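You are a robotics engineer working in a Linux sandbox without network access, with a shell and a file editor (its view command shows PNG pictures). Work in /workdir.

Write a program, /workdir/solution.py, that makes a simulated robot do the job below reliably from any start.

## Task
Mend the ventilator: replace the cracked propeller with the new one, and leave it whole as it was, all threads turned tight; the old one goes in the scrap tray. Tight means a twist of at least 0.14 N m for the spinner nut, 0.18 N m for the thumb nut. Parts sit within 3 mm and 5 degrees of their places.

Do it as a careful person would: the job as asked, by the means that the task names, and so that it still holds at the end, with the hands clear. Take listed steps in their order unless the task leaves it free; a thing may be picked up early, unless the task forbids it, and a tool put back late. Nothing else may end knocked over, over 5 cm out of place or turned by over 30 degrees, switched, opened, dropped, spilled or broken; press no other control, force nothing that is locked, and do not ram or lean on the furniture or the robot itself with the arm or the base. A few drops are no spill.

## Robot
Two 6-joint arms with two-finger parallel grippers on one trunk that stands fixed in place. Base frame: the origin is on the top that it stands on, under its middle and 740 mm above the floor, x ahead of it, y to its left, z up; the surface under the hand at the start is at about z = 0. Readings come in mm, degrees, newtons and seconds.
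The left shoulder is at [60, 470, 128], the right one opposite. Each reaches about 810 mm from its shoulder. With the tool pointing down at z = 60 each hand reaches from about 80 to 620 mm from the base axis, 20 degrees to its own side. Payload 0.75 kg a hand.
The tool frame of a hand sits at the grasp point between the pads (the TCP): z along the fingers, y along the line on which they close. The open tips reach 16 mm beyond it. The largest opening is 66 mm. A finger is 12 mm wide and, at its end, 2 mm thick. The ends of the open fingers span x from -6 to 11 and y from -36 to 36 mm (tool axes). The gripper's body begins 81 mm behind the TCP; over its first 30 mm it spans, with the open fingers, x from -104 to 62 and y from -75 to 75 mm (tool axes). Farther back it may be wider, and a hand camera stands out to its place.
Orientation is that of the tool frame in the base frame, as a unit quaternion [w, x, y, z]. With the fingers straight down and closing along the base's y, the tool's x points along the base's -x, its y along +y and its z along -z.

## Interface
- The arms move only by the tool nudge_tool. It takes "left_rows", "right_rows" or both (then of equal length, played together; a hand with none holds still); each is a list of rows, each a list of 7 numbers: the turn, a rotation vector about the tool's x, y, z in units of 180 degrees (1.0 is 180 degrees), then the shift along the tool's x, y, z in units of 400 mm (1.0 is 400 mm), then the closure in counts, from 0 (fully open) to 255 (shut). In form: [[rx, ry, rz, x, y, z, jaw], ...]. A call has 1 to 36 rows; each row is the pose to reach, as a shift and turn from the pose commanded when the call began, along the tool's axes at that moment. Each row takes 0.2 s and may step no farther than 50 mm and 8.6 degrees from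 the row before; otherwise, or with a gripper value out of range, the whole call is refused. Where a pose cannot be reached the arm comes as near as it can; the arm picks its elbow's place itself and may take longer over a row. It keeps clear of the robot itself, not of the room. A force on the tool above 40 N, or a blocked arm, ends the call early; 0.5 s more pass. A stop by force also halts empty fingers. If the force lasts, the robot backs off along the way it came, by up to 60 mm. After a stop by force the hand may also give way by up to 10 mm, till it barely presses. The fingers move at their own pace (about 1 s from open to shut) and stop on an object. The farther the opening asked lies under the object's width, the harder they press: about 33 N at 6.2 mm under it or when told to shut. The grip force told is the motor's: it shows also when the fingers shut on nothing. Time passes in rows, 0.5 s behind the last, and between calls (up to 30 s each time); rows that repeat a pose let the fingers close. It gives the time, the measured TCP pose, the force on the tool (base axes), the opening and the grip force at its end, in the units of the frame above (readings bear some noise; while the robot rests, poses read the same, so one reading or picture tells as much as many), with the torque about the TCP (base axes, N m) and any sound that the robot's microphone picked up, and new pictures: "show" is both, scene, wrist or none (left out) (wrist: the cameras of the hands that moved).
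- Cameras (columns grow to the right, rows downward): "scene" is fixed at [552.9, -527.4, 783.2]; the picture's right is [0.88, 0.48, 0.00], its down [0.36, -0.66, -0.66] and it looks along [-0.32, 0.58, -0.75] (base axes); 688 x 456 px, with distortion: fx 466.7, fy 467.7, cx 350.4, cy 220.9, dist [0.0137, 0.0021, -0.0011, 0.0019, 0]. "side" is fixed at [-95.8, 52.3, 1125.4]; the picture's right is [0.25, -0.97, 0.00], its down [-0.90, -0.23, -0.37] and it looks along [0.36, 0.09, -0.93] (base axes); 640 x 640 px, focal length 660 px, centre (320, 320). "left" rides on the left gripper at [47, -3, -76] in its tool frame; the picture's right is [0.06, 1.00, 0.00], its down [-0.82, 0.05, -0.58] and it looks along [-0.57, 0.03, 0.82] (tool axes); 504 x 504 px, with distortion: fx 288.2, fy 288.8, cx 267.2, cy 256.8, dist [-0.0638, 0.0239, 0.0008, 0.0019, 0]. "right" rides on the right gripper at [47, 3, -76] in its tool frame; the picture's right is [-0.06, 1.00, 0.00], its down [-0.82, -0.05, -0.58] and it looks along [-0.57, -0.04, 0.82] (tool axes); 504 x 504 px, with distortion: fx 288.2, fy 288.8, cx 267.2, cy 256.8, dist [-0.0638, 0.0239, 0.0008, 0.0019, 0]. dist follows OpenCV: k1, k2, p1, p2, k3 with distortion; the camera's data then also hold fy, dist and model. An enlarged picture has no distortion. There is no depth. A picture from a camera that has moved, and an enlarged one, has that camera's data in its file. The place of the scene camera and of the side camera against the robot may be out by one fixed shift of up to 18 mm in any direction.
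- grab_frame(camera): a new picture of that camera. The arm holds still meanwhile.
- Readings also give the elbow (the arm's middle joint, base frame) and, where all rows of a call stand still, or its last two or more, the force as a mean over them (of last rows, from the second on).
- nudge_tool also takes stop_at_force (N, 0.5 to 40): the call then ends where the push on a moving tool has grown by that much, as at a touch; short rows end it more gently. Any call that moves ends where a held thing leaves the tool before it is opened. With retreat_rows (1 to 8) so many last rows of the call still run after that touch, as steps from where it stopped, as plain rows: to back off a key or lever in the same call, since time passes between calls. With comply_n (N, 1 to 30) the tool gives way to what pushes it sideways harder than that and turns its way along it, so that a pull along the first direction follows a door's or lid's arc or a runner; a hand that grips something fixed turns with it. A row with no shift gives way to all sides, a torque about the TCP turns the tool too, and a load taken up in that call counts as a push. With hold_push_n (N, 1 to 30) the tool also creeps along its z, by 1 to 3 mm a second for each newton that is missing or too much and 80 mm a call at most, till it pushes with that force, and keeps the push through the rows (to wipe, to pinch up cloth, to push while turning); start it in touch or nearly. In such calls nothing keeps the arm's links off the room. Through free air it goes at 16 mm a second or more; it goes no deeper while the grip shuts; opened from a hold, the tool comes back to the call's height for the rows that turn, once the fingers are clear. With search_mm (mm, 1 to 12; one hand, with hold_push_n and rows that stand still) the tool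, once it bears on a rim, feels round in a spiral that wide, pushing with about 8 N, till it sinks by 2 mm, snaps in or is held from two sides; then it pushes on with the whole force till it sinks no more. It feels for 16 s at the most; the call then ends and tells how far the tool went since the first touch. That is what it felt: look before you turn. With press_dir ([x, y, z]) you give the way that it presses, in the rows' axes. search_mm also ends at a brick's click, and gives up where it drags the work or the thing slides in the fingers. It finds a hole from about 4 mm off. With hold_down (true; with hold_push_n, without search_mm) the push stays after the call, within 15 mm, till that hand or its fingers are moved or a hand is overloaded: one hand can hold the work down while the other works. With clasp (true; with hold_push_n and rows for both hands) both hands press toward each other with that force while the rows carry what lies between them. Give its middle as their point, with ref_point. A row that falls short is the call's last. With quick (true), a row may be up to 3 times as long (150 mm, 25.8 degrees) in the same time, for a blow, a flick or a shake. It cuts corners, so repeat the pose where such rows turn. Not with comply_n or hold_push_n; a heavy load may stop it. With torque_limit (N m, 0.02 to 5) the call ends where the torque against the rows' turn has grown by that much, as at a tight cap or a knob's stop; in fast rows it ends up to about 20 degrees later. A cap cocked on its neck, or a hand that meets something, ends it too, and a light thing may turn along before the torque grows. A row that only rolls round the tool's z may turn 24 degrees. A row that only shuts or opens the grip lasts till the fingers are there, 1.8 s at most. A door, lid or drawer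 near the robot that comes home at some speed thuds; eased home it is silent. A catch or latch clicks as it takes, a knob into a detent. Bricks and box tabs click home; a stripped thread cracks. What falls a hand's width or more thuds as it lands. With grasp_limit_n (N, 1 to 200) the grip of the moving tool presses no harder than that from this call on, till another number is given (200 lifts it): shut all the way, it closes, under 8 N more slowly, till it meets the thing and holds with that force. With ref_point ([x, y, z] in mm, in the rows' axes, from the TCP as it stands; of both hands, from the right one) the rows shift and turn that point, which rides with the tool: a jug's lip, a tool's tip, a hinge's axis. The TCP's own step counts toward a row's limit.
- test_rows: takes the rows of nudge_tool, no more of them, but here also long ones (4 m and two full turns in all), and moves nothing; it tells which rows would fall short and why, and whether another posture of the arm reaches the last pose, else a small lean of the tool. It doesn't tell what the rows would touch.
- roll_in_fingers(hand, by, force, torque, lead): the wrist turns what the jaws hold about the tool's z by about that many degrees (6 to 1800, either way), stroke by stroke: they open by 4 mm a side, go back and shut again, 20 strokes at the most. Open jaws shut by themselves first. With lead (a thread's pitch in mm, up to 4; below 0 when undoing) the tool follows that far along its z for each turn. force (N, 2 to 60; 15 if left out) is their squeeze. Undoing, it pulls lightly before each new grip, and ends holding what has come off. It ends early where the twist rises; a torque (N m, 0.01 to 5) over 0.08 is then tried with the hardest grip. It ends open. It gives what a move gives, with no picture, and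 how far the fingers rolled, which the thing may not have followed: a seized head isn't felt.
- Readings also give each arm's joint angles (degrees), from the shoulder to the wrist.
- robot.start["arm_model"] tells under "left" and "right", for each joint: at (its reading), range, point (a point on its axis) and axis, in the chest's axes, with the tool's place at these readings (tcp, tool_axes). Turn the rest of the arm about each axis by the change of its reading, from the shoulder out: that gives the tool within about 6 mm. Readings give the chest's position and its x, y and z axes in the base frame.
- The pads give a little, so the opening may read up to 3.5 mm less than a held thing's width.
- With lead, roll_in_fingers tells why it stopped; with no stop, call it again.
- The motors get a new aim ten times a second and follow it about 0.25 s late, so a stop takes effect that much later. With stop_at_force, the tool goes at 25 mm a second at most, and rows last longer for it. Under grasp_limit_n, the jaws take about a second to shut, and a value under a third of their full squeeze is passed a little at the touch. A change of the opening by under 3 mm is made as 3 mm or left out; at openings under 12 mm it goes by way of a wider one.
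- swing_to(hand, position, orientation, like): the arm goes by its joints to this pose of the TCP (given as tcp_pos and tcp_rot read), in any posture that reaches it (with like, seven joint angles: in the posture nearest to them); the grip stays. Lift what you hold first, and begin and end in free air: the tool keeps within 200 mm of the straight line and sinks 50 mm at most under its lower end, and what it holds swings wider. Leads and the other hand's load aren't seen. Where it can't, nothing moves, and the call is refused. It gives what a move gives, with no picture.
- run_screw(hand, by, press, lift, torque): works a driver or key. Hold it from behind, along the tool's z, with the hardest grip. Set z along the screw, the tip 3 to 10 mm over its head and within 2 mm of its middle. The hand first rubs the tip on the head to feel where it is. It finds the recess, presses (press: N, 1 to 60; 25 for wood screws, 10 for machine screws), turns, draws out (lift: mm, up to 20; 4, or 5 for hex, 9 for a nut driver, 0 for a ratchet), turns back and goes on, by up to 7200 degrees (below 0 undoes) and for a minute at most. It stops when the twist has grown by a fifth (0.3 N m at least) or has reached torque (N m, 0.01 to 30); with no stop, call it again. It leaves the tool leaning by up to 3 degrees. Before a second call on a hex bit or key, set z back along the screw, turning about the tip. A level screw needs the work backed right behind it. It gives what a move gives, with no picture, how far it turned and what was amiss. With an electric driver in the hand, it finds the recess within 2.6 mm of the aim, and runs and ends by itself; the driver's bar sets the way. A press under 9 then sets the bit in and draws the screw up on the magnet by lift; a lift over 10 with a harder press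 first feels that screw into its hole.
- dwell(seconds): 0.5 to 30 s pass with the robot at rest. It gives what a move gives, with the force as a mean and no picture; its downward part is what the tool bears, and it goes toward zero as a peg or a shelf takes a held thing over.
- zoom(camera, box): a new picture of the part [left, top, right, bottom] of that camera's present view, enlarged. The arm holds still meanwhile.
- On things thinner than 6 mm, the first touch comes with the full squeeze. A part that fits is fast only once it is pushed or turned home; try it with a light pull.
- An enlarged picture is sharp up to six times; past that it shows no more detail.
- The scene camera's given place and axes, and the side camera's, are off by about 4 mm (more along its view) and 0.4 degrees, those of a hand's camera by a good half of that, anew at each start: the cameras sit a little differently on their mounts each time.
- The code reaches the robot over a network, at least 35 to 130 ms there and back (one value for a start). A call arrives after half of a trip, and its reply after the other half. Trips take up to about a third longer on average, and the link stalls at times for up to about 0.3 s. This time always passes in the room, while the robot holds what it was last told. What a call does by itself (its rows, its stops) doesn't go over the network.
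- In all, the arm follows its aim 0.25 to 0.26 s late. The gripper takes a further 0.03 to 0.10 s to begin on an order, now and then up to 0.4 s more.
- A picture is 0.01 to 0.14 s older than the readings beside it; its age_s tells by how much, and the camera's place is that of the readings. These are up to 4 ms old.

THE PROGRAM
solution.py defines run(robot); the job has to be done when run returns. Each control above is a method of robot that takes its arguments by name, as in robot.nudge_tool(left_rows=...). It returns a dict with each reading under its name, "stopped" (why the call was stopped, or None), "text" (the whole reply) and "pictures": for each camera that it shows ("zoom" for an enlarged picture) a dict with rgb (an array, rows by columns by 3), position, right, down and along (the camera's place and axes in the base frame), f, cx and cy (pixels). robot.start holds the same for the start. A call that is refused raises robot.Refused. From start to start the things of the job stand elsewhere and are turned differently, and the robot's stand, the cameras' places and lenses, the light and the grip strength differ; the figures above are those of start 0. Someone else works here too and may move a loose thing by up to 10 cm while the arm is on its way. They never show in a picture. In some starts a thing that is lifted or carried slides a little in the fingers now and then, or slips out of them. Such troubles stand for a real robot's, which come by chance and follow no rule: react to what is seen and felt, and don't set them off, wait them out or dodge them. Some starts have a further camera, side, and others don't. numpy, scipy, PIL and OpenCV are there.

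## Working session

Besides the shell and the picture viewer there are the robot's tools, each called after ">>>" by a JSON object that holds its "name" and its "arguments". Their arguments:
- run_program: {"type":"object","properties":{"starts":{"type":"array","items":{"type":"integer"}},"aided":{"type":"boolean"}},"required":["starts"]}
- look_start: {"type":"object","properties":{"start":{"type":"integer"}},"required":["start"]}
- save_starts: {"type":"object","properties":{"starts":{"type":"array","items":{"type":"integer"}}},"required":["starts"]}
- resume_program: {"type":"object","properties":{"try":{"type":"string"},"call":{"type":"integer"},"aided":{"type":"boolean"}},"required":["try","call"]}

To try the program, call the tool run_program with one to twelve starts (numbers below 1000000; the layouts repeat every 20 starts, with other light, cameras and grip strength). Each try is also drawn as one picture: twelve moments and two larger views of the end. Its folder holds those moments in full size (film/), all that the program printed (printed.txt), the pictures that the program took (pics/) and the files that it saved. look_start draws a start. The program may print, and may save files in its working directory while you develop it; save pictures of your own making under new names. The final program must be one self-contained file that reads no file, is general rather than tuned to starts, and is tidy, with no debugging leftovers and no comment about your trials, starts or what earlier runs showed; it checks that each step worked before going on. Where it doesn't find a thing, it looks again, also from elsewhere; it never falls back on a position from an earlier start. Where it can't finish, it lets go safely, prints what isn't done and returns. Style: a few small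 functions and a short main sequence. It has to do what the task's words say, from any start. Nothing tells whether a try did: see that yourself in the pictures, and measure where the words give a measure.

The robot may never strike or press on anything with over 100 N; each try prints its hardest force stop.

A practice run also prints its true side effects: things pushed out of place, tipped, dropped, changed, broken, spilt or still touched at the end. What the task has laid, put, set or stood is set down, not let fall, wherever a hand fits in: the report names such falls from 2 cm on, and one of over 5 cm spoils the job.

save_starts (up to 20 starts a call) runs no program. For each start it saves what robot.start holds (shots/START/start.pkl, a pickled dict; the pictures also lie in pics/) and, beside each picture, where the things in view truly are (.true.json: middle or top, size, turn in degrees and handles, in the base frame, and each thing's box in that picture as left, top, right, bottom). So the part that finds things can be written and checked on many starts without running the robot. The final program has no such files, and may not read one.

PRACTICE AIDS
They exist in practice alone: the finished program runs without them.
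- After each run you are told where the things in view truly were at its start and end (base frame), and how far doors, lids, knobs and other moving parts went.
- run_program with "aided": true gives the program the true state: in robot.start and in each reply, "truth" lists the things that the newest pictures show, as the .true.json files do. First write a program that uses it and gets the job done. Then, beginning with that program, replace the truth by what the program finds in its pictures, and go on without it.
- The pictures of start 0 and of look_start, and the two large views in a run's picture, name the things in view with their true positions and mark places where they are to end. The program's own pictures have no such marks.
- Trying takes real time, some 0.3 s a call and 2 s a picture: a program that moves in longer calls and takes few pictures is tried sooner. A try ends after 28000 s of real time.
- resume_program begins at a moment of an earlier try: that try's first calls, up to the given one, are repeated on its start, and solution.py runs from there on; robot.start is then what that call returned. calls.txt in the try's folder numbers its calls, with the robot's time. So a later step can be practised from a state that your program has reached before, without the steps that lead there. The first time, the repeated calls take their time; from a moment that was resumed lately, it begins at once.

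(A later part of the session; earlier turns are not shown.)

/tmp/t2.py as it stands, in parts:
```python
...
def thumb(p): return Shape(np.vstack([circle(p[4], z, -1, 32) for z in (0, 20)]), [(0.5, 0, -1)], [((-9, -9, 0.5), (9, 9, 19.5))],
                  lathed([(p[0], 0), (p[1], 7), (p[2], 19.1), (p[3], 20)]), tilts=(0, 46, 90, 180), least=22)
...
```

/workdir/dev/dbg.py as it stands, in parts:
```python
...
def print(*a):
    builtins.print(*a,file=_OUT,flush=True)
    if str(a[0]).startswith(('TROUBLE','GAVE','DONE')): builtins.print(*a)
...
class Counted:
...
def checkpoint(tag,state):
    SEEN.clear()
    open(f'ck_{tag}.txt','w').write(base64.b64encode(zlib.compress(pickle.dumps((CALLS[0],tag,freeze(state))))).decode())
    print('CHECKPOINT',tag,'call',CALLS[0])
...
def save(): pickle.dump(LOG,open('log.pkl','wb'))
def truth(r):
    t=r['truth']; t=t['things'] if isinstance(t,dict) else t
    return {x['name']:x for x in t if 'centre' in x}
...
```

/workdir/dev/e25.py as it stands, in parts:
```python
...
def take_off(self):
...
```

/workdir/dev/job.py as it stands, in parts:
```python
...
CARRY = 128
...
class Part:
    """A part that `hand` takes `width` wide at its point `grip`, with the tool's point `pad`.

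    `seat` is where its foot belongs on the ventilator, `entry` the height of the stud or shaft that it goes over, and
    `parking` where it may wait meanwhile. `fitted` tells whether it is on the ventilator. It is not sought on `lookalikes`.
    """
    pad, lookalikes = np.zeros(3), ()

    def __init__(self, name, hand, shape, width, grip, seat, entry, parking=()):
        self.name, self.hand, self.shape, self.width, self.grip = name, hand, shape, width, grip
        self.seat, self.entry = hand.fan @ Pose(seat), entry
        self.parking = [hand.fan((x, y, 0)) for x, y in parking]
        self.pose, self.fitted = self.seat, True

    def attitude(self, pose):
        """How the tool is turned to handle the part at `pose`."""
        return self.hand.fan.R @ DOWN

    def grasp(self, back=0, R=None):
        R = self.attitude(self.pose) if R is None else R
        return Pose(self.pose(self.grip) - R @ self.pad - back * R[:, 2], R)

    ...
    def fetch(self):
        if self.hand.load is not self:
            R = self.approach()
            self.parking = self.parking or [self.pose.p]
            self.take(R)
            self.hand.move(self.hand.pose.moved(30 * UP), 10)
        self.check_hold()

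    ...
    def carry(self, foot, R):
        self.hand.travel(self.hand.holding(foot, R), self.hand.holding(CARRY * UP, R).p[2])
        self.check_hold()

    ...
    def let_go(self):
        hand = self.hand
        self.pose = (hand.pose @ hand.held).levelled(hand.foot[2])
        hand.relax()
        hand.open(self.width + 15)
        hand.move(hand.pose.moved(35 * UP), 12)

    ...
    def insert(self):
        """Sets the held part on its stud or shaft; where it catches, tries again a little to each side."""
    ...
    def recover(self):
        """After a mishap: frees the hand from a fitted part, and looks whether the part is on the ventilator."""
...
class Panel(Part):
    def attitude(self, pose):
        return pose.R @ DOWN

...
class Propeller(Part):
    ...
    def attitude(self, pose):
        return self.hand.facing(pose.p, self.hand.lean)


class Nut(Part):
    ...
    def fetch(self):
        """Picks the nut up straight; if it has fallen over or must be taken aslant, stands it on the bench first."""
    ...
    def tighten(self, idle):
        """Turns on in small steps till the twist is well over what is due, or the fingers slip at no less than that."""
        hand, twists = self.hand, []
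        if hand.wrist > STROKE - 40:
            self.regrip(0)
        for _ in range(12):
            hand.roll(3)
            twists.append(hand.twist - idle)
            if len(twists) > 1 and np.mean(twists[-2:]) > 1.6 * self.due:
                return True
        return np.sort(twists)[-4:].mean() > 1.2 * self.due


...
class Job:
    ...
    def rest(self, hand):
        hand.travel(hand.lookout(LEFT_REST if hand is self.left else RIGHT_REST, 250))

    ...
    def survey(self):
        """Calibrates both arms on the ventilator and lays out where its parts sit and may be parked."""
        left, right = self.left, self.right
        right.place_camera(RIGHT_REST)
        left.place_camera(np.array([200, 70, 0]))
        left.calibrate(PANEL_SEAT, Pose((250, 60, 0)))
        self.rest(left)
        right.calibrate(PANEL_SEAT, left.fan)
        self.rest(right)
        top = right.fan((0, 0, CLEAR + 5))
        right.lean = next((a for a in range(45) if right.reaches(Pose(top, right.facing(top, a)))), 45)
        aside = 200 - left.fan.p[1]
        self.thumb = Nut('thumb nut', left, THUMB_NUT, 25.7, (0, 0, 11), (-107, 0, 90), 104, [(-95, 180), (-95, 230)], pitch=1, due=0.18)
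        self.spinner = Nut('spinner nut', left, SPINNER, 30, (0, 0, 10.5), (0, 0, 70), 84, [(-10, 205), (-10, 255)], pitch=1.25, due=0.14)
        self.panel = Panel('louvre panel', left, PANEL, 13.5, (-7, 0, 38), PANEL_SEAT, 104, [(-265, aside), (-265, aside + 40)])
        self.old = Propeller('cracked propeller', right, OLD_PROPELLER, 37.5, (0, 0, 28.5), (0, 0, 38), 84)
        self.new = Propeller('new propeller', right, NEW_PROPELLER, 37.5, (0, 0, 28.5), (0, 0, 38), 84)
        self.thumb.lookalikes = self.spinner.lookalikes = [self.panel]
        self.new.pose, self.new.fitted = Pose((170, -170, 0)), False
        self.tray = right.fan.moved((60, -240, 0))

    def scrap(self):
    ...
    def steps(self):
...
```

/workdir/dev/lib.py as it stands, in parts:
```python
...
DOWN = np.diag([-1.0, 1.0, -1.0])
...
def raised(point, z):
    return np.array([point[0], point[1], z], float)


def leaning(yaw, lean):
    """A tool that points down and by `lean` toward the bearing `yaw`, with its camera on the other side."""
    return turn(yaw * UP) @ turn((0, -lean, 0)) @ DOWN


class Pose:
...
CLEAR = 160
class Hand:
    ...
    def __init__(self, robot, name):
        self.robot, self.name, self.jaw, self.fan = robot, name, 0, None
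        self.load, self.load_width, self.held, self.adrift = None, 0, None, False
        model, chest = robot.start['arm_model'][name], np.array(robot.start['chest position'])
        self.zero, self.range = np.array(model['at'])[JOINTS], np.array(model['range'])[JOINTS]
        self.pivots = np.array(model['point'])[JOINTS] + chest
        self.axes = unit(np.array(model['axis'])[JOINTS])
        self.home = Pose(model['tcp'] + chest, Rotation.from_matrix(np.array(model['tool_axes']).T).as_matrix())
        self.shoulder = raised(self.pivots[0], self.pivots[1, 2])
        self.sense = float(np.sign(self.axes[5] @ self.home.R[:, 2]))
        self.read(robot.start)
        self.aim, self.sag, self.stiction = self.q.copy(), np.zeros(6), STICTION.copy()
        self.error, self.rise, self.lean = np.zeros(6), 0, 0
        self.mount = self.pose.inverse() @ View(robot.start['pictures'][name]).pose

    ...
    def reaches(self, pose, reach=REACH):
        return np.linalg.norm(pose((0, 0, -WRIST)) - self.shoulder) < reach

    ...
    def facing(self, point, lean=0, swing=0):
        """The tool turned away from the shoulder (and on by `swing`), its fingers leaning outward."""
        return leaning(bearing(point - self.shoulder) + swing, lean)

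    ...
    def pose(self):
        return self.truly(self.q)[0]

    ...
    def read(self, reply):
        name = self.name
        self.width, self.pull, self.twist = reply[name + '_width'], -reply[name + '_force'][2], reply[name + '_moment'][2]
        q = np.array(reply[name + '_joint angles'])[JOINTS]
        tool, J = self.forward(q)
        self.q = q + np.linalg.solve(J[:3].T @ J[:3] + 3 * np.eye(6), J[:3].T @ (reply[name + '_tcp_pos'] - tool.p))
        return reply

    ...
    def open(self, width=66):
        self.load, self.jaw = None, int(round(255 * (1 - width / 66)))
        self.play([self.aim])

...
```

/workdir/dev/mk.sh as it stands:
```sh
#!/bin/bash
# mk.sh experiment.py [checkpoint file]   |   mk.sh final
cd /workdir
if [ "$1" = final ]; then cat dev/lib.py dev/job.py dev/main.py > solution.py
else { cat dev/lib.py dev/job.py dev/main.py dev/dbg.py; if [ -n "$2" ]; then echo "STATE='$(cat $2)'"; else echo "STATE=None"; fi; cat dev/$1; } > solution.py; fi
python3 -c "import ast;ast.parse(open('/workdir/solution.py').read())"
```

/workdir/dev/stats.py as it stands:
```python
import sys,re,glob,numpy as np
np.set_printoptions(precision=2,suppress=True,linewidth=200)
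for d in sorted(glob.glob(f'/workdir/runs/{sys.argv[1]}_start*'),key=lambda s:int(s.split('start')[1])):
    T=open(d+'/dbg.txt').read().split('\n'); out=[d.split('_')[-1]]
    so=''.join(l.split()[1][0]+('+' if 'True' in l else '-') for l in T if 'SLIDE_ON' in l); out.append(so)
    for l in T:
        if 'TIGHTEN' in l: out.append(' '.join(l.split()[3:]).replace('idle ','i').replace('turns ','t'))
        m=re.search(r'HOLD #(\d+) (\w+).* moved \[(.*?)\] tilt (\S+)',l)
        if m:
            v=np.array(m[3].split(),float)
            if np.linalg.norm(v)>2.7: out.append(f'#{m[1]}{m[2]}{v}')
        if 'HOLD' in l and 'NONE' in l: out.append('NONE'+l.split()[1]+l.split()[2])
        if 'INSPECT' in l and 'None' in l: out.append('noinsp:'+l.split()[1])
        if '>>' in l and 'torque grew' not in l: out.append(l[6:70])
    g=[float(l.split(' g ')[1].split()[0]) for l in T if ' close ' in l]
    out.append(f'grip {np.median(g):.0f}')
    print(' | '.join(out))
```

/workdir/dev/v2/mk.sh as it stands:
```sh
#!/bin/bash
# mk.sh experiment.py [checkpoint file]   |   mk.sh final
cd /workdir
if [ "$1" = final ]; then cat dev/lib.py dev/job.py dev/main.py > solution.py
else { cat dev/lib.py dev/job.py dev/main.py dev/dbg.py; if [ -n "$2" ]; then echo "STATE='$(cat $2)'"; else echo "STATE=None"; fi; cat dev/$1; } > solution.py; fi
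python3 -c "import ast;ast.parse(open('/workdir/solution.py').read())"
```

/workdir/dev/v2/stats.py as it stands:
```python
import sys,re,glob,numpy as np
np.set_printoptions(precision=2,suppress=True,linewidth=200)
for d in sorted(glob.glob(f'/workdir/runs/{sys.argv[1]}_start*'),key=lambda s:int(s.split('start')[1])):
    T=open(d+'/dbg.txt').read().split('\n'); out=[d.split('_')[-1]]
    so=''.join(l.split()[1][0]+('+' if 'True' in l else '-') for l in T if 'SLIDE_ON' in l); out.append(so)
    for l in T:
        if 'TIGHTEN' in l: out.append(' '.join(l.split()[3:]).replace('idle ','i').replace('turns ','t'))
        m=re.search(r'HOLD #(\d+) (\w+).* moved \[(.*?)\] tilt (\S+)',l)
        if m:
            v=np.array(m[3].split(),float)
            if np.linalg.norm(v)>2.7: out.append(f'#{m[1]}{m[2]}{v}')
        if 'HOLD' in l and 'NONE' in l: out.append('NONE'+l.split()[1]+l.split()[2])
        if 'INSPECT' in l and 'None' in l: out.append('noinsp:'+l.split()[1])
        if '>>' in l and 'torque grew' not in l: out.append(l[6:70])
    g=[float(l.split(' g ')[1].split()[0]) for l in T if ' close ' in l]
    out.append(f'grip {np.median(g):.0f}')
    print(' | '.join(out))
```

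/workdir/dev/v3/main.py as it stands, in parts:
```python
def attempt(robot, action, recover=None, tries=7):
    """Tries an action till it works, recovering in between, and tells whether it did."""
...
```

>>> {"name": "run_program", "arguments": {"starts": [243,244,248,251], "aided": true}}

```text
start 243: the program ran to its end; ended at 1071 s after 660 calls; force stops 0; side effects: none; picture: runs/058_start243/film.png
truly, at the start (base frame, mm): propeller middle [181.0, -140.0, 16.0], turned 112.0 degrees; louvre panel middle [357.0, 100.0, 105.0], turned -90.0 degrees; spinner nut middle [370.0, 100.0, 83.0], turned -90.0 degrees; thumb nut middle [263.0, 100.0, 100.0], turned -90.0 degrees; cracked propeller middle [371.0, 100.0, 54.0], turned -90.0 degrees; scrap tray top [470.0, -150.0, 4.0], turned -90.0 degrees; scrap tray middle [470.0, -150.0, 15.0], turned -90.0 degrees; fan leaflet middle [634.0, 333.0, 133.0], turned -92.0 degrees
truly, at the end (base frame, mm): propeller middle [369.0, 101.0, 54.0], turned 104.0 degrees; louvre panel middle [92.0, 198.0, 20.0], turned -90.0 degrees; spinner nut middle [359.0, 302.0, 13.0], turned -149.0 degrees; thumb nut middle [274.0, 278.0, 10.0], turned -177.0 degrees; cracked propeller middle [473.0, -150.0, 20.0], turned -112.0 degrees; scrap tray top [470.0, -150.0, 4.0], turned -90.0 degrees; fan leaflet middle [634.0, 333.0, 133.0], turned -92.0 degrees; scrap tray middle [470.0, -150.0, 15.0], turned -90.0 degrees
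BREAKAWAY thumb nut [-0.1, -0.1, -0.11, -0.14, -0.13, -0.09, -0.06, -0.09, -0.04, -0.05, -0.07, -0.02, -0.05, -0.04, -0.08, -0.03, -0.05, -0.04, -0.05, -0.02, -0.05, -0.12]
BREAKAWAY spinner nut [-0.22, -0.28, -0.29, -0.28, -0.22, -0.31, -0.28, -0.22, -0.26, -0.21, -0.22, -0.19, -0.16, -0.14, -0.12, -0.11, -0.07, -0.07, -0.07, -0.06, -0.09, -0.02]
BREAKAWAY thumb nut [-0.21, -0.22, -0.27, -0.3, -0.26, -0.24, -0.22, -0.21, -0.16, -0.16, -0.15, -0.09, -0.11, -0.07, -0.09, -0.07, -0.04, -0.06, -0.06, -0.05, -0.03, -0.06]
BREAKAWAY spinner nut [-0.16, -0.22, -0.19, -0.21, -0.18, -0.16, -0.14, -0.16, -0.16, -0.12, -0.15, -0.07, -0.08, -0.04, -0.09, -0.03, -0.04, -0.03, -0.04, -0.06, -0.08, -0.07]

start 244: the program ran to its end; ended at 1062 s after 665 calls; force stops 0; side effects: none; picture: runs/058_start244/film.png
truly, at the start (base frame, mm): propeller middle [121.0, -186.0, 16.0], turned -105.0 degrees; louvre panel middle [207.0, 50.0, 105.0], turned -90.0 degrees; spinner nut middle [220.0, 50.0, 83.0], turned -90.0 degrees; thumb nut middle [113.0, 50.0, 100.0], turned -90.0 degrees; cracked propeller middle [221.0, 50.0, 54.0], turned -90.0 degrees; scrap tray top [320.0, -200.0, 4.0], turned -90.0 degrees; scrap tray middle [320.0, -200.0, 15.0], turned -90.0 degrees; fan leaflet middle [456.0, 418.0, 133.0], turned -106.0 degrees
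truly, at the end (base frame, mm): propeller middle [221.0, 50.0, 54.0], turned -109.0 degrees; louvre panel middle [-52.0, 201.0, 20.0], turned -90.0 degrees; spinner nut middle [212.0, 246.0, 13.0], turned -110.0 degrees; thumb nut middle [126.0, 229.0, 10.0], turned -106.0 degrees; cracked propeller middle [322.0, -200.0, 20.0], turned -117.0 degrees; scrap tray top [320.0, -200.0, 4.0], turned -90.0 degrees; fan leaflet middle [456.0, 418.0, 133.0], turned -106.0 degrees; scrap tray middle [320.0, -200.0, 15.0], turned -90.0 degrees
BREAKAWAY thumb nut [-0.12, -0.16, -0.14, -0.09, -0.04, -0.13, -0.06, -0.04, -0.02, 0.0, -0.03, -0.01, -0.05, -0.05, 0.0, -0.02, -0.05, 0.0, -0.03, 0.0, -0.08, -0.08]
BREAKAWAY spinner nut [-0.18, -0.2, -0.25, -0.3, -0.34, -0.27, -0.29, -0.27, -0.26, -0.27, -0.23, -0.16, -0.22, -0.21, -0.13, -0.19, -0.14, -0.12, -0.09, -0.13, -0.05, -0.09]
BREAKAWAY thumb nut [-0.3, -0.28, -0.29, -0.26, -0.22, -0.26, -0.21, -0.19, -0.19, -0.15, -0.18, -0.12, -0.11, -0.07, -0.08, -0.08, -0.05, -0.06, -0.02, -0.06, -0.02, -0.05]
BREAKAWAY spinner nut [-0.17, -0.26, -0.26, -0.23, -0.21, -0.2, -0.21, -0.13, -0.15, -0.12, -0.14, -0.05, -0.06, -0.11, -0.05, -0.03, -0.07, -0.1, -0.06, -0.03, -0.09, -0.06]

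start 248: the program ran to its end; ended at 1167 s after 725 calls; force stops 0; side effects: none; picture: runs/058_start248/film.png
truly, at the start (base frame, mm): propeller middle [207.0, -90.0, 16.0], turned 56.0 degrees; louvre panel middle [407.0, 50.0, 105.0], turned -90.0 degrees; spinner nut middle [420.0, 50.0, 83.0], turned -90.0 degrees; thumb nut middle [313.0, 50.0, 100.0], turned -90.0 degrees; cracked propeller middle [421.0, 50.0, 54.0], turned -90.0 degrees; scrap tray top [520.0, -200.0, 4.0], turned -90.0 degrees; scrap tray middle [520.0, -200.0, 15.0], turned -90.0 degrees; fan leaflet middle [673.0, 243.0, 133.0], turned -81.0 degrees
truly, at the end (base frame, mm): propeller middle [419.0, 52.0, 54.0], turned 39.0 degrees; louvre panel middle [145.0, 185.0, 20.0], turned -90.0 degrees; spinner nut middle [410.0, 254.0, 13.0], turned -140.0 degrees; thumb nut middle [324.0, 230.0, 10.0], turned -33.0 degrees; cracked propeller middle [521.0, -199.0, 20.0], turned -115.0 degrees; scrap tray top [520.0, -200.0, 4.0], turned -90.0 degrees; fan leaflet middle [673.0, 243.0, 133.0], turned -81.0 degrees; scrap tray middle [520.0, -200.0, 15.0], turned -90.0 degrees
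BREAKAWAY thumb nut [-0.15, -0.06, -0.11, -0.07, -0.1, -0.08, -0.03, -0.05, -0.04, -0.04, -0.01, -0.04, -0.01, -0.02, -0.04, -0.04, -0.04, -0.06, -0.02, -0.02, -0.06, -0.05]
BREAKAWAY spinner nut [-0.25, -0.26, -0.28, -0.28, -0.27, -0.25, -0.23, -0.22, -0.27, -0.17, -0.14, -0.16, -0.15, -0.16, -0.13, -0.06, -0.19, -0.05, -0.05, -0.04, -0.02, -0.04]
BREAKAWAY thumb nut [-0.26, -0.29, -0.22, -0.19, -0.19, -0.15, -0.04, -0.14, 0.03, -0.04, -0.11, -0.17, -0.22, -0.23, -0.27, -0.24, -0.2, -0.15, -0.13, -0.21, -0.14, -0.12]
BREAKAWAY spinner nut [-0.28, -0.33, -0.26, -0.26, -0.23, -0.25, -0.24, -0.18, -0.17, -0.2, -0.16, -0.2, -0.13, -0.12, -0.12, -0.14, -0.08, -0.03, -0.07, -0.01, -0.09, -0.04]

start 251: the program ran to its end; ended at 1106 s after 671 calls; force stops 0; side effects: none; picture: runs/058_start251/film.png
truly, at the start (base frame, mm): propeller middle [168.0, -111.0, 16.0], turned -20.0 degrees; louvre panel middle [357.0, 100.0, 105.0], turned -90.0 degrees; spinner nut middle [370.0, 100.0, 83.0], turned -90.0 degrees; thumb nut middle [263.0, 100.0, 100.0], turned -90.0 degrees; cracked propeller middle [371.0, 100.0, 54.0], turned -90.0 degrees; scrap tray top [470.0, -150.0, 4.0], turned -90.0 degrees; scrap tray middle [470.0, -150.0, 15.0], turned -90.0 degrees
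truly, at the end (base frame, mm): propeller middle [371.0, 100.0, 54.0], turned -33.0 degrees; louvre panel middle [93.0, 207.0, 20.0], turned -90.0 degrees; spinner nut middle [361.0, 305.0, 13.0], turned 128.0 degrees; thumb nut middle [275.0, 278.0, 10.0], turned 93.0 degrees; cracked propeller middle [471.0, -150.0, 20.0], turned -109.0 degrees; scrap tray top [470.0, -150.0, 4.0], turned -90.0 degrees; fan leaflet middle [554.0, 505.0, 133.0], turned -94.0 degrees; scrap tray middle [470.0, -150.0, 15.0], turned -90.0 degrees
BREAKAWAY thumb nut [-0.01, -0.08, -0.12, -0.05, -0.07, -0.07, -0.11, -0.07, -0.05, -0.04, -0.04, -0.03, -0.03, -0.06, -0.03, -0.01, -0.07, -0.07, -0.04, -0.03, -0.03, -0.04]
BREAKAWAY spinner nut [-0.28, -0.28, -0.31, -0.3, -0.22, -0.26, -0.24, -0.2, -0.22, -0.18, -0.2, -0.16, -0.17, -0.09, -0.14, -0.06, -0.06, -0.08, -0.05, -0.07, -0.04, -0.11]
BREAKAWAY thumb nut [-0.18, -0.18, -0.24, -0.34, -0.32, -0.29, -0.27, -0.24, -0.16, -0.17, -0.1, -0.13, -0.19, -0.11, -0.09, -0.09, -0.07, -0.09, -0.03, -0.05, -0.05, -0.06]
BREAKAWAY spinner nut [-0.2, -0.28, -0.24, -0.21, -0.19, -0.2, -0.21, -0.16, -0.15, -0.14, -0.12, -0.11, -0.04, -0.09, -0.05, -0.05, -0.05, -0.07, -0.05, -0.06, -0.04, -0.05]
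```

```bash
cd /workdir; python3 - <<'E'
import glob,re
seen=set()
for d in sorted(glob.glob('runs/*_start*')):
    try: T=open(d+'/dbg.txt').read().split('\n')
    except:
        try:
            for l in open(d+'/printed.txt'):
                if 'slipped' in l: print(d[5:],'printed',l.strip()[:90])
        except: pass
        continue
    step='?'
    for i,l in enumerate(T):
        if l.startswith('STEP'): step=l.split()[1]
        if 'TROUBLE' in l and 'slipped' in l:
            prev=[x for x in T[max(0,i-6):i] if 'CHECK' not in x]
            last=next((x for x in prev[::-1] if '>>' not in x),'')
            st=next((x for x in prev[::-1] if 'stopped in' in x),'')
            ins=next((x for x in T[i:i+40] if 'INSPECT' in x),'')
            print(d[5:],'step',step,l[12:26],'|',last.strip()[:34],'|',st.strip()[14:21],'|',ins.strip()[8:50])
E
```

```text
029_start12 step 4 new propeller  | HOLD #31 new propeller moved [-0.1 | row 7 ( | new propeller None
029_start3 step 4 new propeller  | r close new propeller w 36.2 g 32. | row 6 ( | new propeller None
030_start113 printed Trouble: the thumb nut slipped out of the fingers
030_start117 printed Trouble: the thumb nut slipped out of the fingers
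030_start119 printed Trouble: the louvre panel slipped out of the fingers
041_start113 step 4 new propeller  | r close new propeller w 36.5 g 33. | row 7 ( | new propeller None
053_start200 step 4 new propeller  | HOLD #30 new propeller moved [ 0.6 | row 6 ( | new propeller None
053_start210 step 1 louvre panel s | l close louvre panel w 13.5 g 30.1 | row 9 ( | louvre panel [ 0.27 -0.17 -0.06] tilt 0.2 
054_start213 step 6 louvre panel s | HOLD #42 louvre panel moved [ 0.03 | row 6 ( | louvre panel None
054_start213 step 6 louvre panel s | HOLD #49 louvre panel moved [ 0.03 | row 4 ( | louvre panel None
054_start214 step 1 louvre panel s | HOLD #17 louvre panel NONE | row 1 ( | louvre panel [ 0.46  0.28 -0.2 ] tilt 0.1 
054_start228 step 3 cracked propel | r close cracked propeller w 35.1 g | row 8 ( | cracked propeller [ 1.47  0.66 -0.  ] tilt
055_start224 step 0 thumb nut slip | l close thumb nut w 25.6 g 29.6 he | row 8 ( | thumb nut [-0.02 -0.16  6.45] tilt 0.0 hit
055_start227 step 1 louvre panel s | l close louvre panel w 13.2 g 33.1 | row 9 ( | louvre panel [ 0.29 -0.05 -0.09] tilt 0.1 
055_start232 step 2 spinner nut sl | l close spinner nut w 29.1 g 32.5  | row 6 ( | spinner nut [-0.05  0.03  7.36] tilt 0.0 h
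055_start232 step 6 louvre panel s | l close louvre panel w 13.5 g 33.1 | row 7 ( | louvre panel None
057_start246 step 4 new propeller  | HOLD #30 new propeller moved [0.22 | row 7 ( | new propeller None
```

```bash
cd /workdir; python3 - <<'E'
p='dev/job.py'; s=open(p).read()
s=s.replace('''            if len(twists) > 1 and np.mean(twists[-2:]) > 1.6 * self.due:
                return True
        return np.sort(twists)[-4:].mean() > 1.2 * self.due
''','''            if len(twists) > 1 and np.mean(twists[-2:]) > self.due + 0.12:
                return True
        return np.median(twists[-6:]) > self.due + 0.04
''')
s=s.replace('''        """Turns on in small steps till the twist is well over what is due, or the fingers slip at no less than that."""''',
'''        """Turns on in small steps till the twist is well over what is due, or the fingers slip at more than that."""''')
s=s.replace('''    def attitude(self, pose):
        return pose.R @ DOWN

    def aligned''','''    def attitude(self, pose):
        return pose.R @ leaning(0, self.lean)

    def aligned''')
s=s.replace('''        return self.hand.facing(pose.p, self.hand.lean)
''','''        return self.hand.facing(pose.p, self.lean)
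''')
s=s.replace('''    pad, lookalikes = np.zeros(3), ()
''','''    pad, lookalikes, lean = np.zeros(3), (), 0
''')
s=s.replace('''        top = right.fan((0, 0, CLEAR + 5))
        right.lean = next((a for a in range(45) if right.reaches(Pose(top, right.facing(top, a)))), 45)
''','')
s=s.replace('''        self.thumb.lookalikes = self.spinner.lookalikes = [self.panel]
''','''        self.thumb.lookalikes = self.spinner.lookalikes = [self.panel]
        for part, most in ((self.panel, 18), (self.old, 45), (self.new, 45)):
            part.lean_to_reach(most)
''')
s=s.replace('''    def grasp(self, back=0, R=None):
''','''    def lean_to_reach(self, most):
        """Leans the tool as far as it takes to hold the part high over its seat."""
        while self.lean < most and not self.hand.reaches(Pose(raised(self.seat(self.grip), CLEAR + 5), self.attitude(self.seat))):
            self.lean += 1

    def grasp(self, back=0, R=None):
''')
open(p,'w').write(s)
p='dev/lib.py'; s=open(p).read()
s=s.replace("self.error, self.rise, self.lean = np.zeros(6), 0, 0","self.error, self.rise = np.zeros(6), 0")
open(p,'w').write(s)
E
grep -n "lean" dev/job.py | cut -c1-150; dev/mk.sh e17.py
```

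```text
20:    pad, lookalikes, lean = np.zeros(3), (), 0
32:    def lean_to_reach(self, most):
34:        while self.lean < most and not self.hand.reaches(Pose(raised(self.seat(self.grip), CLEAR + 5), self.attitude(self.seat))):
35:            self.lean += 1
190:        return pose.R @ leaning(0, self.lean)
200:        return self.hand.facing(pose.p, self.lean)
220:            return leaning(way, 30) @ turn(180 * UP)
223:        ways = [leaning(yaw, lean) for yaw in yaws for lean in (0, 15, -15) if leaning(yaw, 0)[:, 0] @ outward[:, 0] > -0.975]
245:            R, height = leaning(self.way, min(np.degrees(np.arccos(-top @ R[:, 2])), 46)), 60
374:            part.lean_to_reach(most)
```

>>> {"name": "run_program", "arguments": {"starts": [224,232,210,213,228,216], "aided": true}}

```text
start 224: the program ran to its end; ended at 920 s after 525 calls; force stops 0; side effects: none; picture: runs/059_start224/film.png
truly, at the start (base frame, mm): propeller middle [121.0, -186.0, 16.0], turned -105.0 degrees; louvre panel middle [207.0, 50.0, 105.0], turned -90.0 degrees; spinner nut middle [220.0, 50.0, 83.0], turned -90.0 degrees; thumb nut middle [113.0, 50.0, 100.0], turned -90.0 degrees; cracked propeller middle [221.0, 50.0, 54.0], turned -90.0 degrees; scrap tray top [320.0, -200.0, 4.0], turned -90.0 degrees; scrap tray middle [320.0, -200.0, 15.0], turned -90.0 degrees; fan leaflet middle [456.0, 418.0, 133.0], turned -106.0 degrees
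truly, at the end (base frame, mm): propeller middle [221.0, 49.0, 54.0], turned -110.0 degrees; louvre panel middle [207.0, 51.0, 105.0], turned -90.0 degrees; spinner nut middle [220.0, 50.0, 83.0], turned -48.0 degrees; thumb nut middle [113.0, 50.0, 100.0], turned -31.0 degrees; cracked propeller middle [321.0, -201.0, 20.0], turned -117.0 degrees; scrap tray top [320.0, -200.0, 4.0], turned -90.0 degrees; scrap tray middle [320.0, -200.0, 15.0], turned -90.0 degrees; fan leaflet middle [456.0, 418.0, 133.0], turned -106.0 degrees
TROUBLE the louvre panel slipped out of the fingers
TROUBLE the thumb nut slipped out of the fingers
DONE 919.5

start 232: the program ran to its end; ended at 785 s after 440 calls; force stops 0; side effects: none; picture: runs/059_start232/film.png
truly, at the start (base frame, mm): propeller middle [188.0, -45.0, 16.0], turned -70.0 degrees; louvre panel middle [407.0, 100.0, 105.0], turned -90.0 degrees; spinner nut middle [420.0, 100.0, 83.0], turned -90.0 degrees; thumb nut middle [313.0, 100.0, 100.0], turned -90.0 degrees; cracked propeller middle [421.0, 100.0, 54.0], turned -90.0 degrees; scrap tray top [520.0, -150.0, 4.0], turned -90.0 degrees; scrap tray middle [520.0, -150.0, 15.0], turned -90.0 degrees; fan leaflet middle [701.0, 286.0, 133.0], turned -87.0 degrees
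truly, at the end (base frame, mm): propeller middle [421.0, 100.0, 54.0], turned -85.0 degrees; louvre panel middle [407.0, 101.0, 105.0], turned -90.0 degrees; spinner nut middle [420.0, 100.0, 83.0], turned -67.0 degrees; thumb nut middle [313.0, 100.0, 100.0], turned -95.0 degrees; cracked propeller middle [521.0, -147.0, 20.0], turned -112.0 degrees; scrap tray top [520.0, -150.0, 4.0], turned -90.0 degrees
DONE 785.4

start 210: the program ran to its end; ended at 895 s after 509 calls; force stops 0; side effects: none; picture: runs/059_start210/film.png
truly, at the start (base frame, mm): propeller middle [174.0, -65.0, 16.0], turned 84.0 degrees; louvre panel middle [407.0, 50.0, 105.0], turned -90.0 degrees; spinner nut middle [420.0, 50.0, 83.0], turned -90.0 degrees; thumb nut middle [313.0, 50.0, 100.0], turned -90.0 degrees; cracked propeller middle [421.0, 50.0, 54.0], turned -90.0 degrees; scrap tray top [520.0, -200.0, 4.0], turned -90.0 degrees; scrap tray middle [520.0, -200.0, 15.0], turned -90.0 degrees
truly, at the end (base frame, mm): propeller middle [419.0, 52.0, 54.0], turned 61.0 degrees; louvre panel middle [407.0, 51.0, 105.0], turned -90.0 degrees; spinner nut middle [420.0, 50.0, 83.0], turned -77.0 degrees; thumb nut middle [313.0, 50.0, 100.0], turned 33.0 degrees; cracked propeller middle [520.0, -201.0, 20.0], turned -114.0 degrees; scrap tray top [520.0, -200.0, 4.0], turned -90.0 degrees; scrap tray middle [520.0, -200.0, 15.0], turned -90.0 degrees
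TROUBLE the thumb nut slipped out of the fingers
TROUBLE the new propeller slipped out of the fingers
DONE 894.7

start 213: the program ran to its end; ended at 726 s after 413 calls; force stops 0; side effects: none; picture: runs/059_start213/film.png
truly, at the start (base frame, mm): propeller middle [156.0, -215.0, 16.0], turned 114.0 degrees; louvre panel middle [307.0, 0.0, 105.0], turned -90.0 degrees; spinner nut middle [320.0, 0.0, 83.0], turned -90.0 degrees; thumb nut middle [213.0, 0.0, 100.0], turned -90.0 degrees; cracked propeller middle [321.0, 0.0, 54.0], turned -90.0 degrees; scrap tray top [420.0, -250.0, 4.0], turned -90.0 degrees; scrap tray middle [420.0, -250.0, 15.0], turned -90.0 degrees; fan leaflet middle [562.0, 349.0, 133.0], turned -93.0 degrees
truly, at the end (base frame, mm): propeller middle [318.0, 1.0, 54.0], turned 101.0 degrees; louvre panel middle [308.0, -1.0, 105.0], turned -90.0 degrees; spinner nut middle [320.0, 0.0, 83.0], turned -53.0 degrees; thumb nut middle [213.0, 0.0, 100.0], turned -94.0 degrees; cracked propeller middle [421.0, -249.0, 20.0], turned -119.0 degrees; scrap tray top [420.0, -250.0, 4.0], turned -90.0 degrees; scrap tray middle [420.0, -250.0, 15.0], turned -90.0 degrees; fan leaflet middle [562.0, 349.0, 133.0], turned -93.0 degrees
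DONE 725.8

start 228: the program ran to its end; ended at 791 s after 443 calls; force stops 0; side effects: none; picture: runs/059_start228/film.png
truly, at the start (base frame, mm): propeller middle [207.0, -90.0, 16.0], turned 56.0 degrees; louvre panel middle [407.0, 50.0, 105.0], turned -90.0 degrees; spinner nut middle [420.0, 50.0, 83.0], turned -90.0 degrees; thumb nut middle [313.0, 50.0, 100.0], turned -90.0 degrees; cracked propeller middle [421.0, 50.0, 54.0], turned -90.0 degrees; scrap tray top [520.0, -200.0, 4.0], turned -90.0 degrees; scrap tray middle [520.0, -200.0, 15.0], turned -90.0 degrees
truly, at the end (base frame, mm): propeller middle [420.0, 52.0, 54.0], turned 43.0 degrees; louvre panel middle [407.0, 50.0, 105.0], turned -90.0 degrees; spinner nut middle [420.0, 50.0, 83.0], turned -76.0 degrees; thumb nut middle [313.0, 50.0, 100.0], turned -111.0 degrees; cracked propeller middle [522.0, -200.0, 20.0], turned -114.0 degrees; scrap tray top [520.0, -200.0, 4.0], turned -90.0 degrees; scrap tray middle [520.0, -200.0, 15.0], turned -90.0 degrees
DONE 790.6

start 216: the program ran to its end; ended at 875 s after 480 calls; force stops 0; side effects: none; picture: runs/059_start216/film.png
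truly, at the start (base frame, mm): propeller middle [171.0, -41.0, 16.0], turned 64.0 degrees; louvre panel middle [407.0, 50.0, 105.0], turned -90.0 degrees; spinner nut middle [420.0, 50.0, 83.0], turned -90.0 degrees; thumb nut middle [313.0, 50.0, 100.0], turned -90.0 degrees; cracked propeller middle [421.0, 50.0, 54.0], turned -90.0 degrees; scrap tray top [520.0, -200.0, 4.0], turned -90.0 degrees; scrap tray middle [520.0, -200.0, 15.0], turned -90.0 degrees; fan leaflet middle [587.0, 439.0, 133.0], turned -76.0 degrees
truly, at the end (base frame, mm): propeller middle [420.0, 52.0, 54.0], turned 44.0 degrees; louvre panel middle [407.0, 50.0, 105.0], turned -90.0 degrees; spinner nut middle [420.0, 50.0, 83.0], turned -22.0 degrees; thumb nut middle [313.0, 50.0, 100.0], turned -112.0 degrees; cracked propeller middle [524.0, -199.0, 20.0], turned -115.0 degrees; scrap tray top [520.0, -200.0, 4.0], turned -90.0 degrees; scrap tray middle [520.0, -200.0, 15.0], turned -90.0 degrees
DONE 875.3
```

```bash
cd /workdir; python3 dev/stats.py 059; for s in 224 210; do grep -n -B7 -A12 "TROUBLE the thumb" runs/059_start$s/dbg.txt | cut -c1-200 | grep -v "TRUTH"; grep -A2 "TROUBLE the thumb" runs/059_start$s/dbg.txt | grep -o "'thumb nut': ([^)]*)"; done
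```

```text
start210 | n+s+l+t+ | heard: thud | stopped in row 5 (left hand): the held thing left the tool; the  | noinsp:thumb | NONE#26louvre | #33cracked[ 0.65  0.54 -4.02] | stopped in row 7 (right hand): the held thing left the tool; the | noinsp:new | True i0.02 t-0.01 | True i0.02 t-0.05 | grip 30
start213 | n+s+l+t+ | NONE#19spinner | True i0.02 t0.01 | True i0.03 t-0.12 | grip 33
start216 | n+s+l+t+ | True i0.05 t0.03 | NONE#49louvre | True i0.035 t-0.16 | grip 33
start224 | n+s+l+t+ | NONE#17louvre | stopped in row 8 (left hand): the held thing left the tool; the  | noinsp:louvre | True i0.01 t-0.01 | stopped in row 7 (left hand): the held thing left the tool; the  | noinsp:thumb | True i0.04 t-0.12 | grip 30
start228 | n+s-s+l+t+ | True i0.04 t0.05 | True i0.05 t-0.1 | grip 33
start232 | n+s+l+t+ | True i0.03 t0.03 | True i0.035 t-0.13 | grip 33
305-   find #53 THUMB_NUT [119.77 226.04  -0.  ] rot [   0.     -0.   -107.23] moved [-0.43 -0.73 -0.  ] hits 95 0.99 truth [127.0, 229.0] foot 0.0 tilt 0 yaw -35.0
306-  l move t=646.0 c366 to [119.77 226.04  51.  ] miss [-0.61  0.61  0.73] rot [ 0.04 -0.08  0.05] F [ 0.8 -0.8 -0.9] w 66.0 
307-   find #54 THUMB_NUT [119.67 226.11  -0.  ] rot [  -0.      0.   -107.23] moved [-0.09  0.07  0.  ] hits 96 1.00 truth [127.0, 229.0] foot 0.0 tilt 0 yaw -35.0
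308-  l move t=650.0 c369 to [119.67 226.11  21.  ] miss [-0.33 -1.87 -0.39] rot [-0.09 -0.02  0.21] F [-0.1 -1.5 -1.4] w 41.0 
309-  l trim c371 miss [-0.29  0.32 -0.08]
310-  l close thumb nut w 25.2 g 29.5 held [-0.26 -0.2  21.01]
311-   >> stopped in row 7 (left hand): the held thing left the tool; the commanded pose is now the measured one
312:TROUBLE the thumb nut slipped out of the fingers
313-CHECKPOINT 7_0t call 373
315-  l move t=660.4 c377 to [122.75 226.93 103.61] miss [ 3.32 -0.11  0.26] rot [ 0.15  0.08 -1.44] F [ 0.6 -2.5  1.1] w 45.4 
316-  l move t=663.4 c379 to [125.99 226.7  160.  ] miss [1.95 0.99 0.33] rot [-0.07 -0.04 -1.15] F [ 1.5 -0.2  0.8] w 66.0 
317-  l move t=666.4 c380 to [103.78  47.77 160.  ] miss [ 1.41  0.58 -4.5 ] rot [ 0.88  0.1  -0.8 ] F [-0.8  3.5 -2.2] w 66.0 
318-  l move t=668.0 c381 to [103.78  47.77 146.  ] miss [ 0.74  0.54 -1.94] rot [ 0.22  0.06 -0.76] F [ 0.2  2.2 -2.5] w 66.0 
319-   fit #56 THUMB_NUT NONE truth [146.0, 211.0] foot -4.0 tilt 90 yaw -142.0
320-   fit #56 THUMB_NUT NONE truth [146.0, 211.0] foot -4.0 tilt 90 yaw -142.0
321-   fit #56 THUMB_NUT NONE truth [146.0, 211.0] foot -4.0 tilt 90 yaw -142.0
322-  l move t=669.9 c383 to [103.78  47.77 171.  ] miss [ 1.38 -1.55 -4.92] rot [ 0.58  0.08 -0.42] F [ 0.9 -2.9 -1.2] w 66.0 
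323-   fit #57 THUMB_NUT NONE truth [146.0, 211.0] foot -4.0 tilt 90 yaw -142.0
324-   fit #57 THUMB_NUT NONE truth [146.0, 211.0] foot -4.0 tilt 90 yaw -142.0
'thumb nut': ([146.0, 211.0, 13.0], 90)
67-  l roll -330 t=149.6 q6 164.5 a-q 0.50 Mz -0.03 p [337.33  61.66 115.34] F [ 0.5 -0.3  1.6] w 26.2 
68-  l move t=150.9 c78 to [337.33  61.66 125.34] miss [-0.43  0.8  -3.46] rot [0.5  0.23 0.07] F [-2.3  4.3 -4.2] w 26.2 PRESS
69-  l move t=153.3 c79 to [337.13  61.82 147.27] miss [-0.49 -0.32 -7.83] rot [ 0.56  0.59 -0.02] F [-2.1  2.1 -3.3] w 26.2 
70-  HOLD #14 thumb nut moved [ 0.28 -0.05 -0.1 ] tilt 0.8 at [336.4   61.58 120.08] truth [313.0, 50.0] foot 120.0 tilt 1
71-  l move t=157.6 c81 to [342.8  242.08 147.37] miss [ 0.49 -1.1  -1.14] rot [-0.24  0.22 -0.22] F [ 4.4 -3.6 -0.7] w 26.2 
72-   >> heard: thud
73-   >> stopped in row 5 (left hand): the held thing left the tool; the commanded pose is now the measured one
74:TROUBLE the thumb nut slipped out of the fingers
75-CHECKPOINT 0_0t call 82
77-  l move t=164.5 c86 to [343.55 240.77 118.44] miss [-2.27  0.94 -1.69] rot [0.33 0.31 0.21] F [ 0.3 -0.7 -1.5] w 45.5 
78-  l move t=167.7 c88 to [341.06 241.33 160.  ] miss [-1.57 -1.37  0.57] rot [ 0.    0.03 -0.05] F [ 0.9 -0.5  0.3] w 66.0 
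79-  l move t=171.1 c89 to [336.81  61.76 160.  ] miss [ 0.96  0.61 -0.75] rot [ 0.23 -0.08  0.03] F [ 0.  -1.5  0.7] w 66.0 
80-  l move t=172.8 c90 to [336.81  61.76 146.  ] miss [0.95 0.23 1.65] rot [-0.04 -0.15  0.04] F [ 0.4 -1.8  1.5] w 66.0 
81-   fit #16 THUMB_NUT NONE truth [326.0, 229.0] foot 0.0 tilt 0 yaw -33.0
82-   fit #16 THUMB_NUT NONE truth [326.0, 229.0] foot 0.0 tilt 0 yaw -33.0
83-   fit #16 THUMB_NUT NONE truth [326.0, 229.0] foot 0.0 tilt 0 yaw -33.0
84-  l move t=174.7 c92 to [336.81  61.76 171.  ] miss [-0.05 -0.17  0.16] rot [ 0.22 -0.07 -0.1 ] F [0.6 0.5 0.6] w 66.0 
85-   fit #17 THUMB_NUT NONE truth [326.0, 229.0] foot 0.0 tilt 0 yaw -33.0
86-   fit #17 THUMB_NUT NONE truth [326.0, 229.0] foot 0.0 tilt 0 yaw -33.0
'thumb nut': ([326.0, 229.0, 10.0], 0)
```

```bash
cd /workdir; cat > dev/e26.py <<'E'
WHICH='spinner'
def run(robot):
    robot=Counted(robot)
    try:
        job=Job(robot); job.survey()
        for i,(name,part,step) in enumerate(job.steps()):
            if part is getattr(job,WHICH): break
            attempt(robot,step,part.recover)
        if WHICH=='old': job.rest(job.left)
        h=part.hand; slips=0
        for k in range(14):
            try:
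                stage='off'; part.take_off(); part.fetch()
                stage='carry'; part.carry(raised(part.seat.p,CARRY)+(0,60 if h is job.left else -60,0),part.aligned())
                stage='insert'; part.insert(); part.let_go()
            except Trouble as e:
                checkpoint(f'{i}_{k}t',job)
                p=h.pose.p; time.sleep(2)
                T=truth(robot.grab_frame(camera=h.name)); T.update(truth(robot.grab_frame(camera='scene')))
                t=T.get(part.name)
                builtins.print('LOOP',k,stage,e,'call',CALLS[0]-2,'hand',(p-part.seat.p).round(),t and (t['centre'],t['tilt']))
                part.recover(); slips+=1
                if not part.fitted or slips>2: return
    finally: save()
E
dev/mk.sh e26.py
```

```text
(no output)
```

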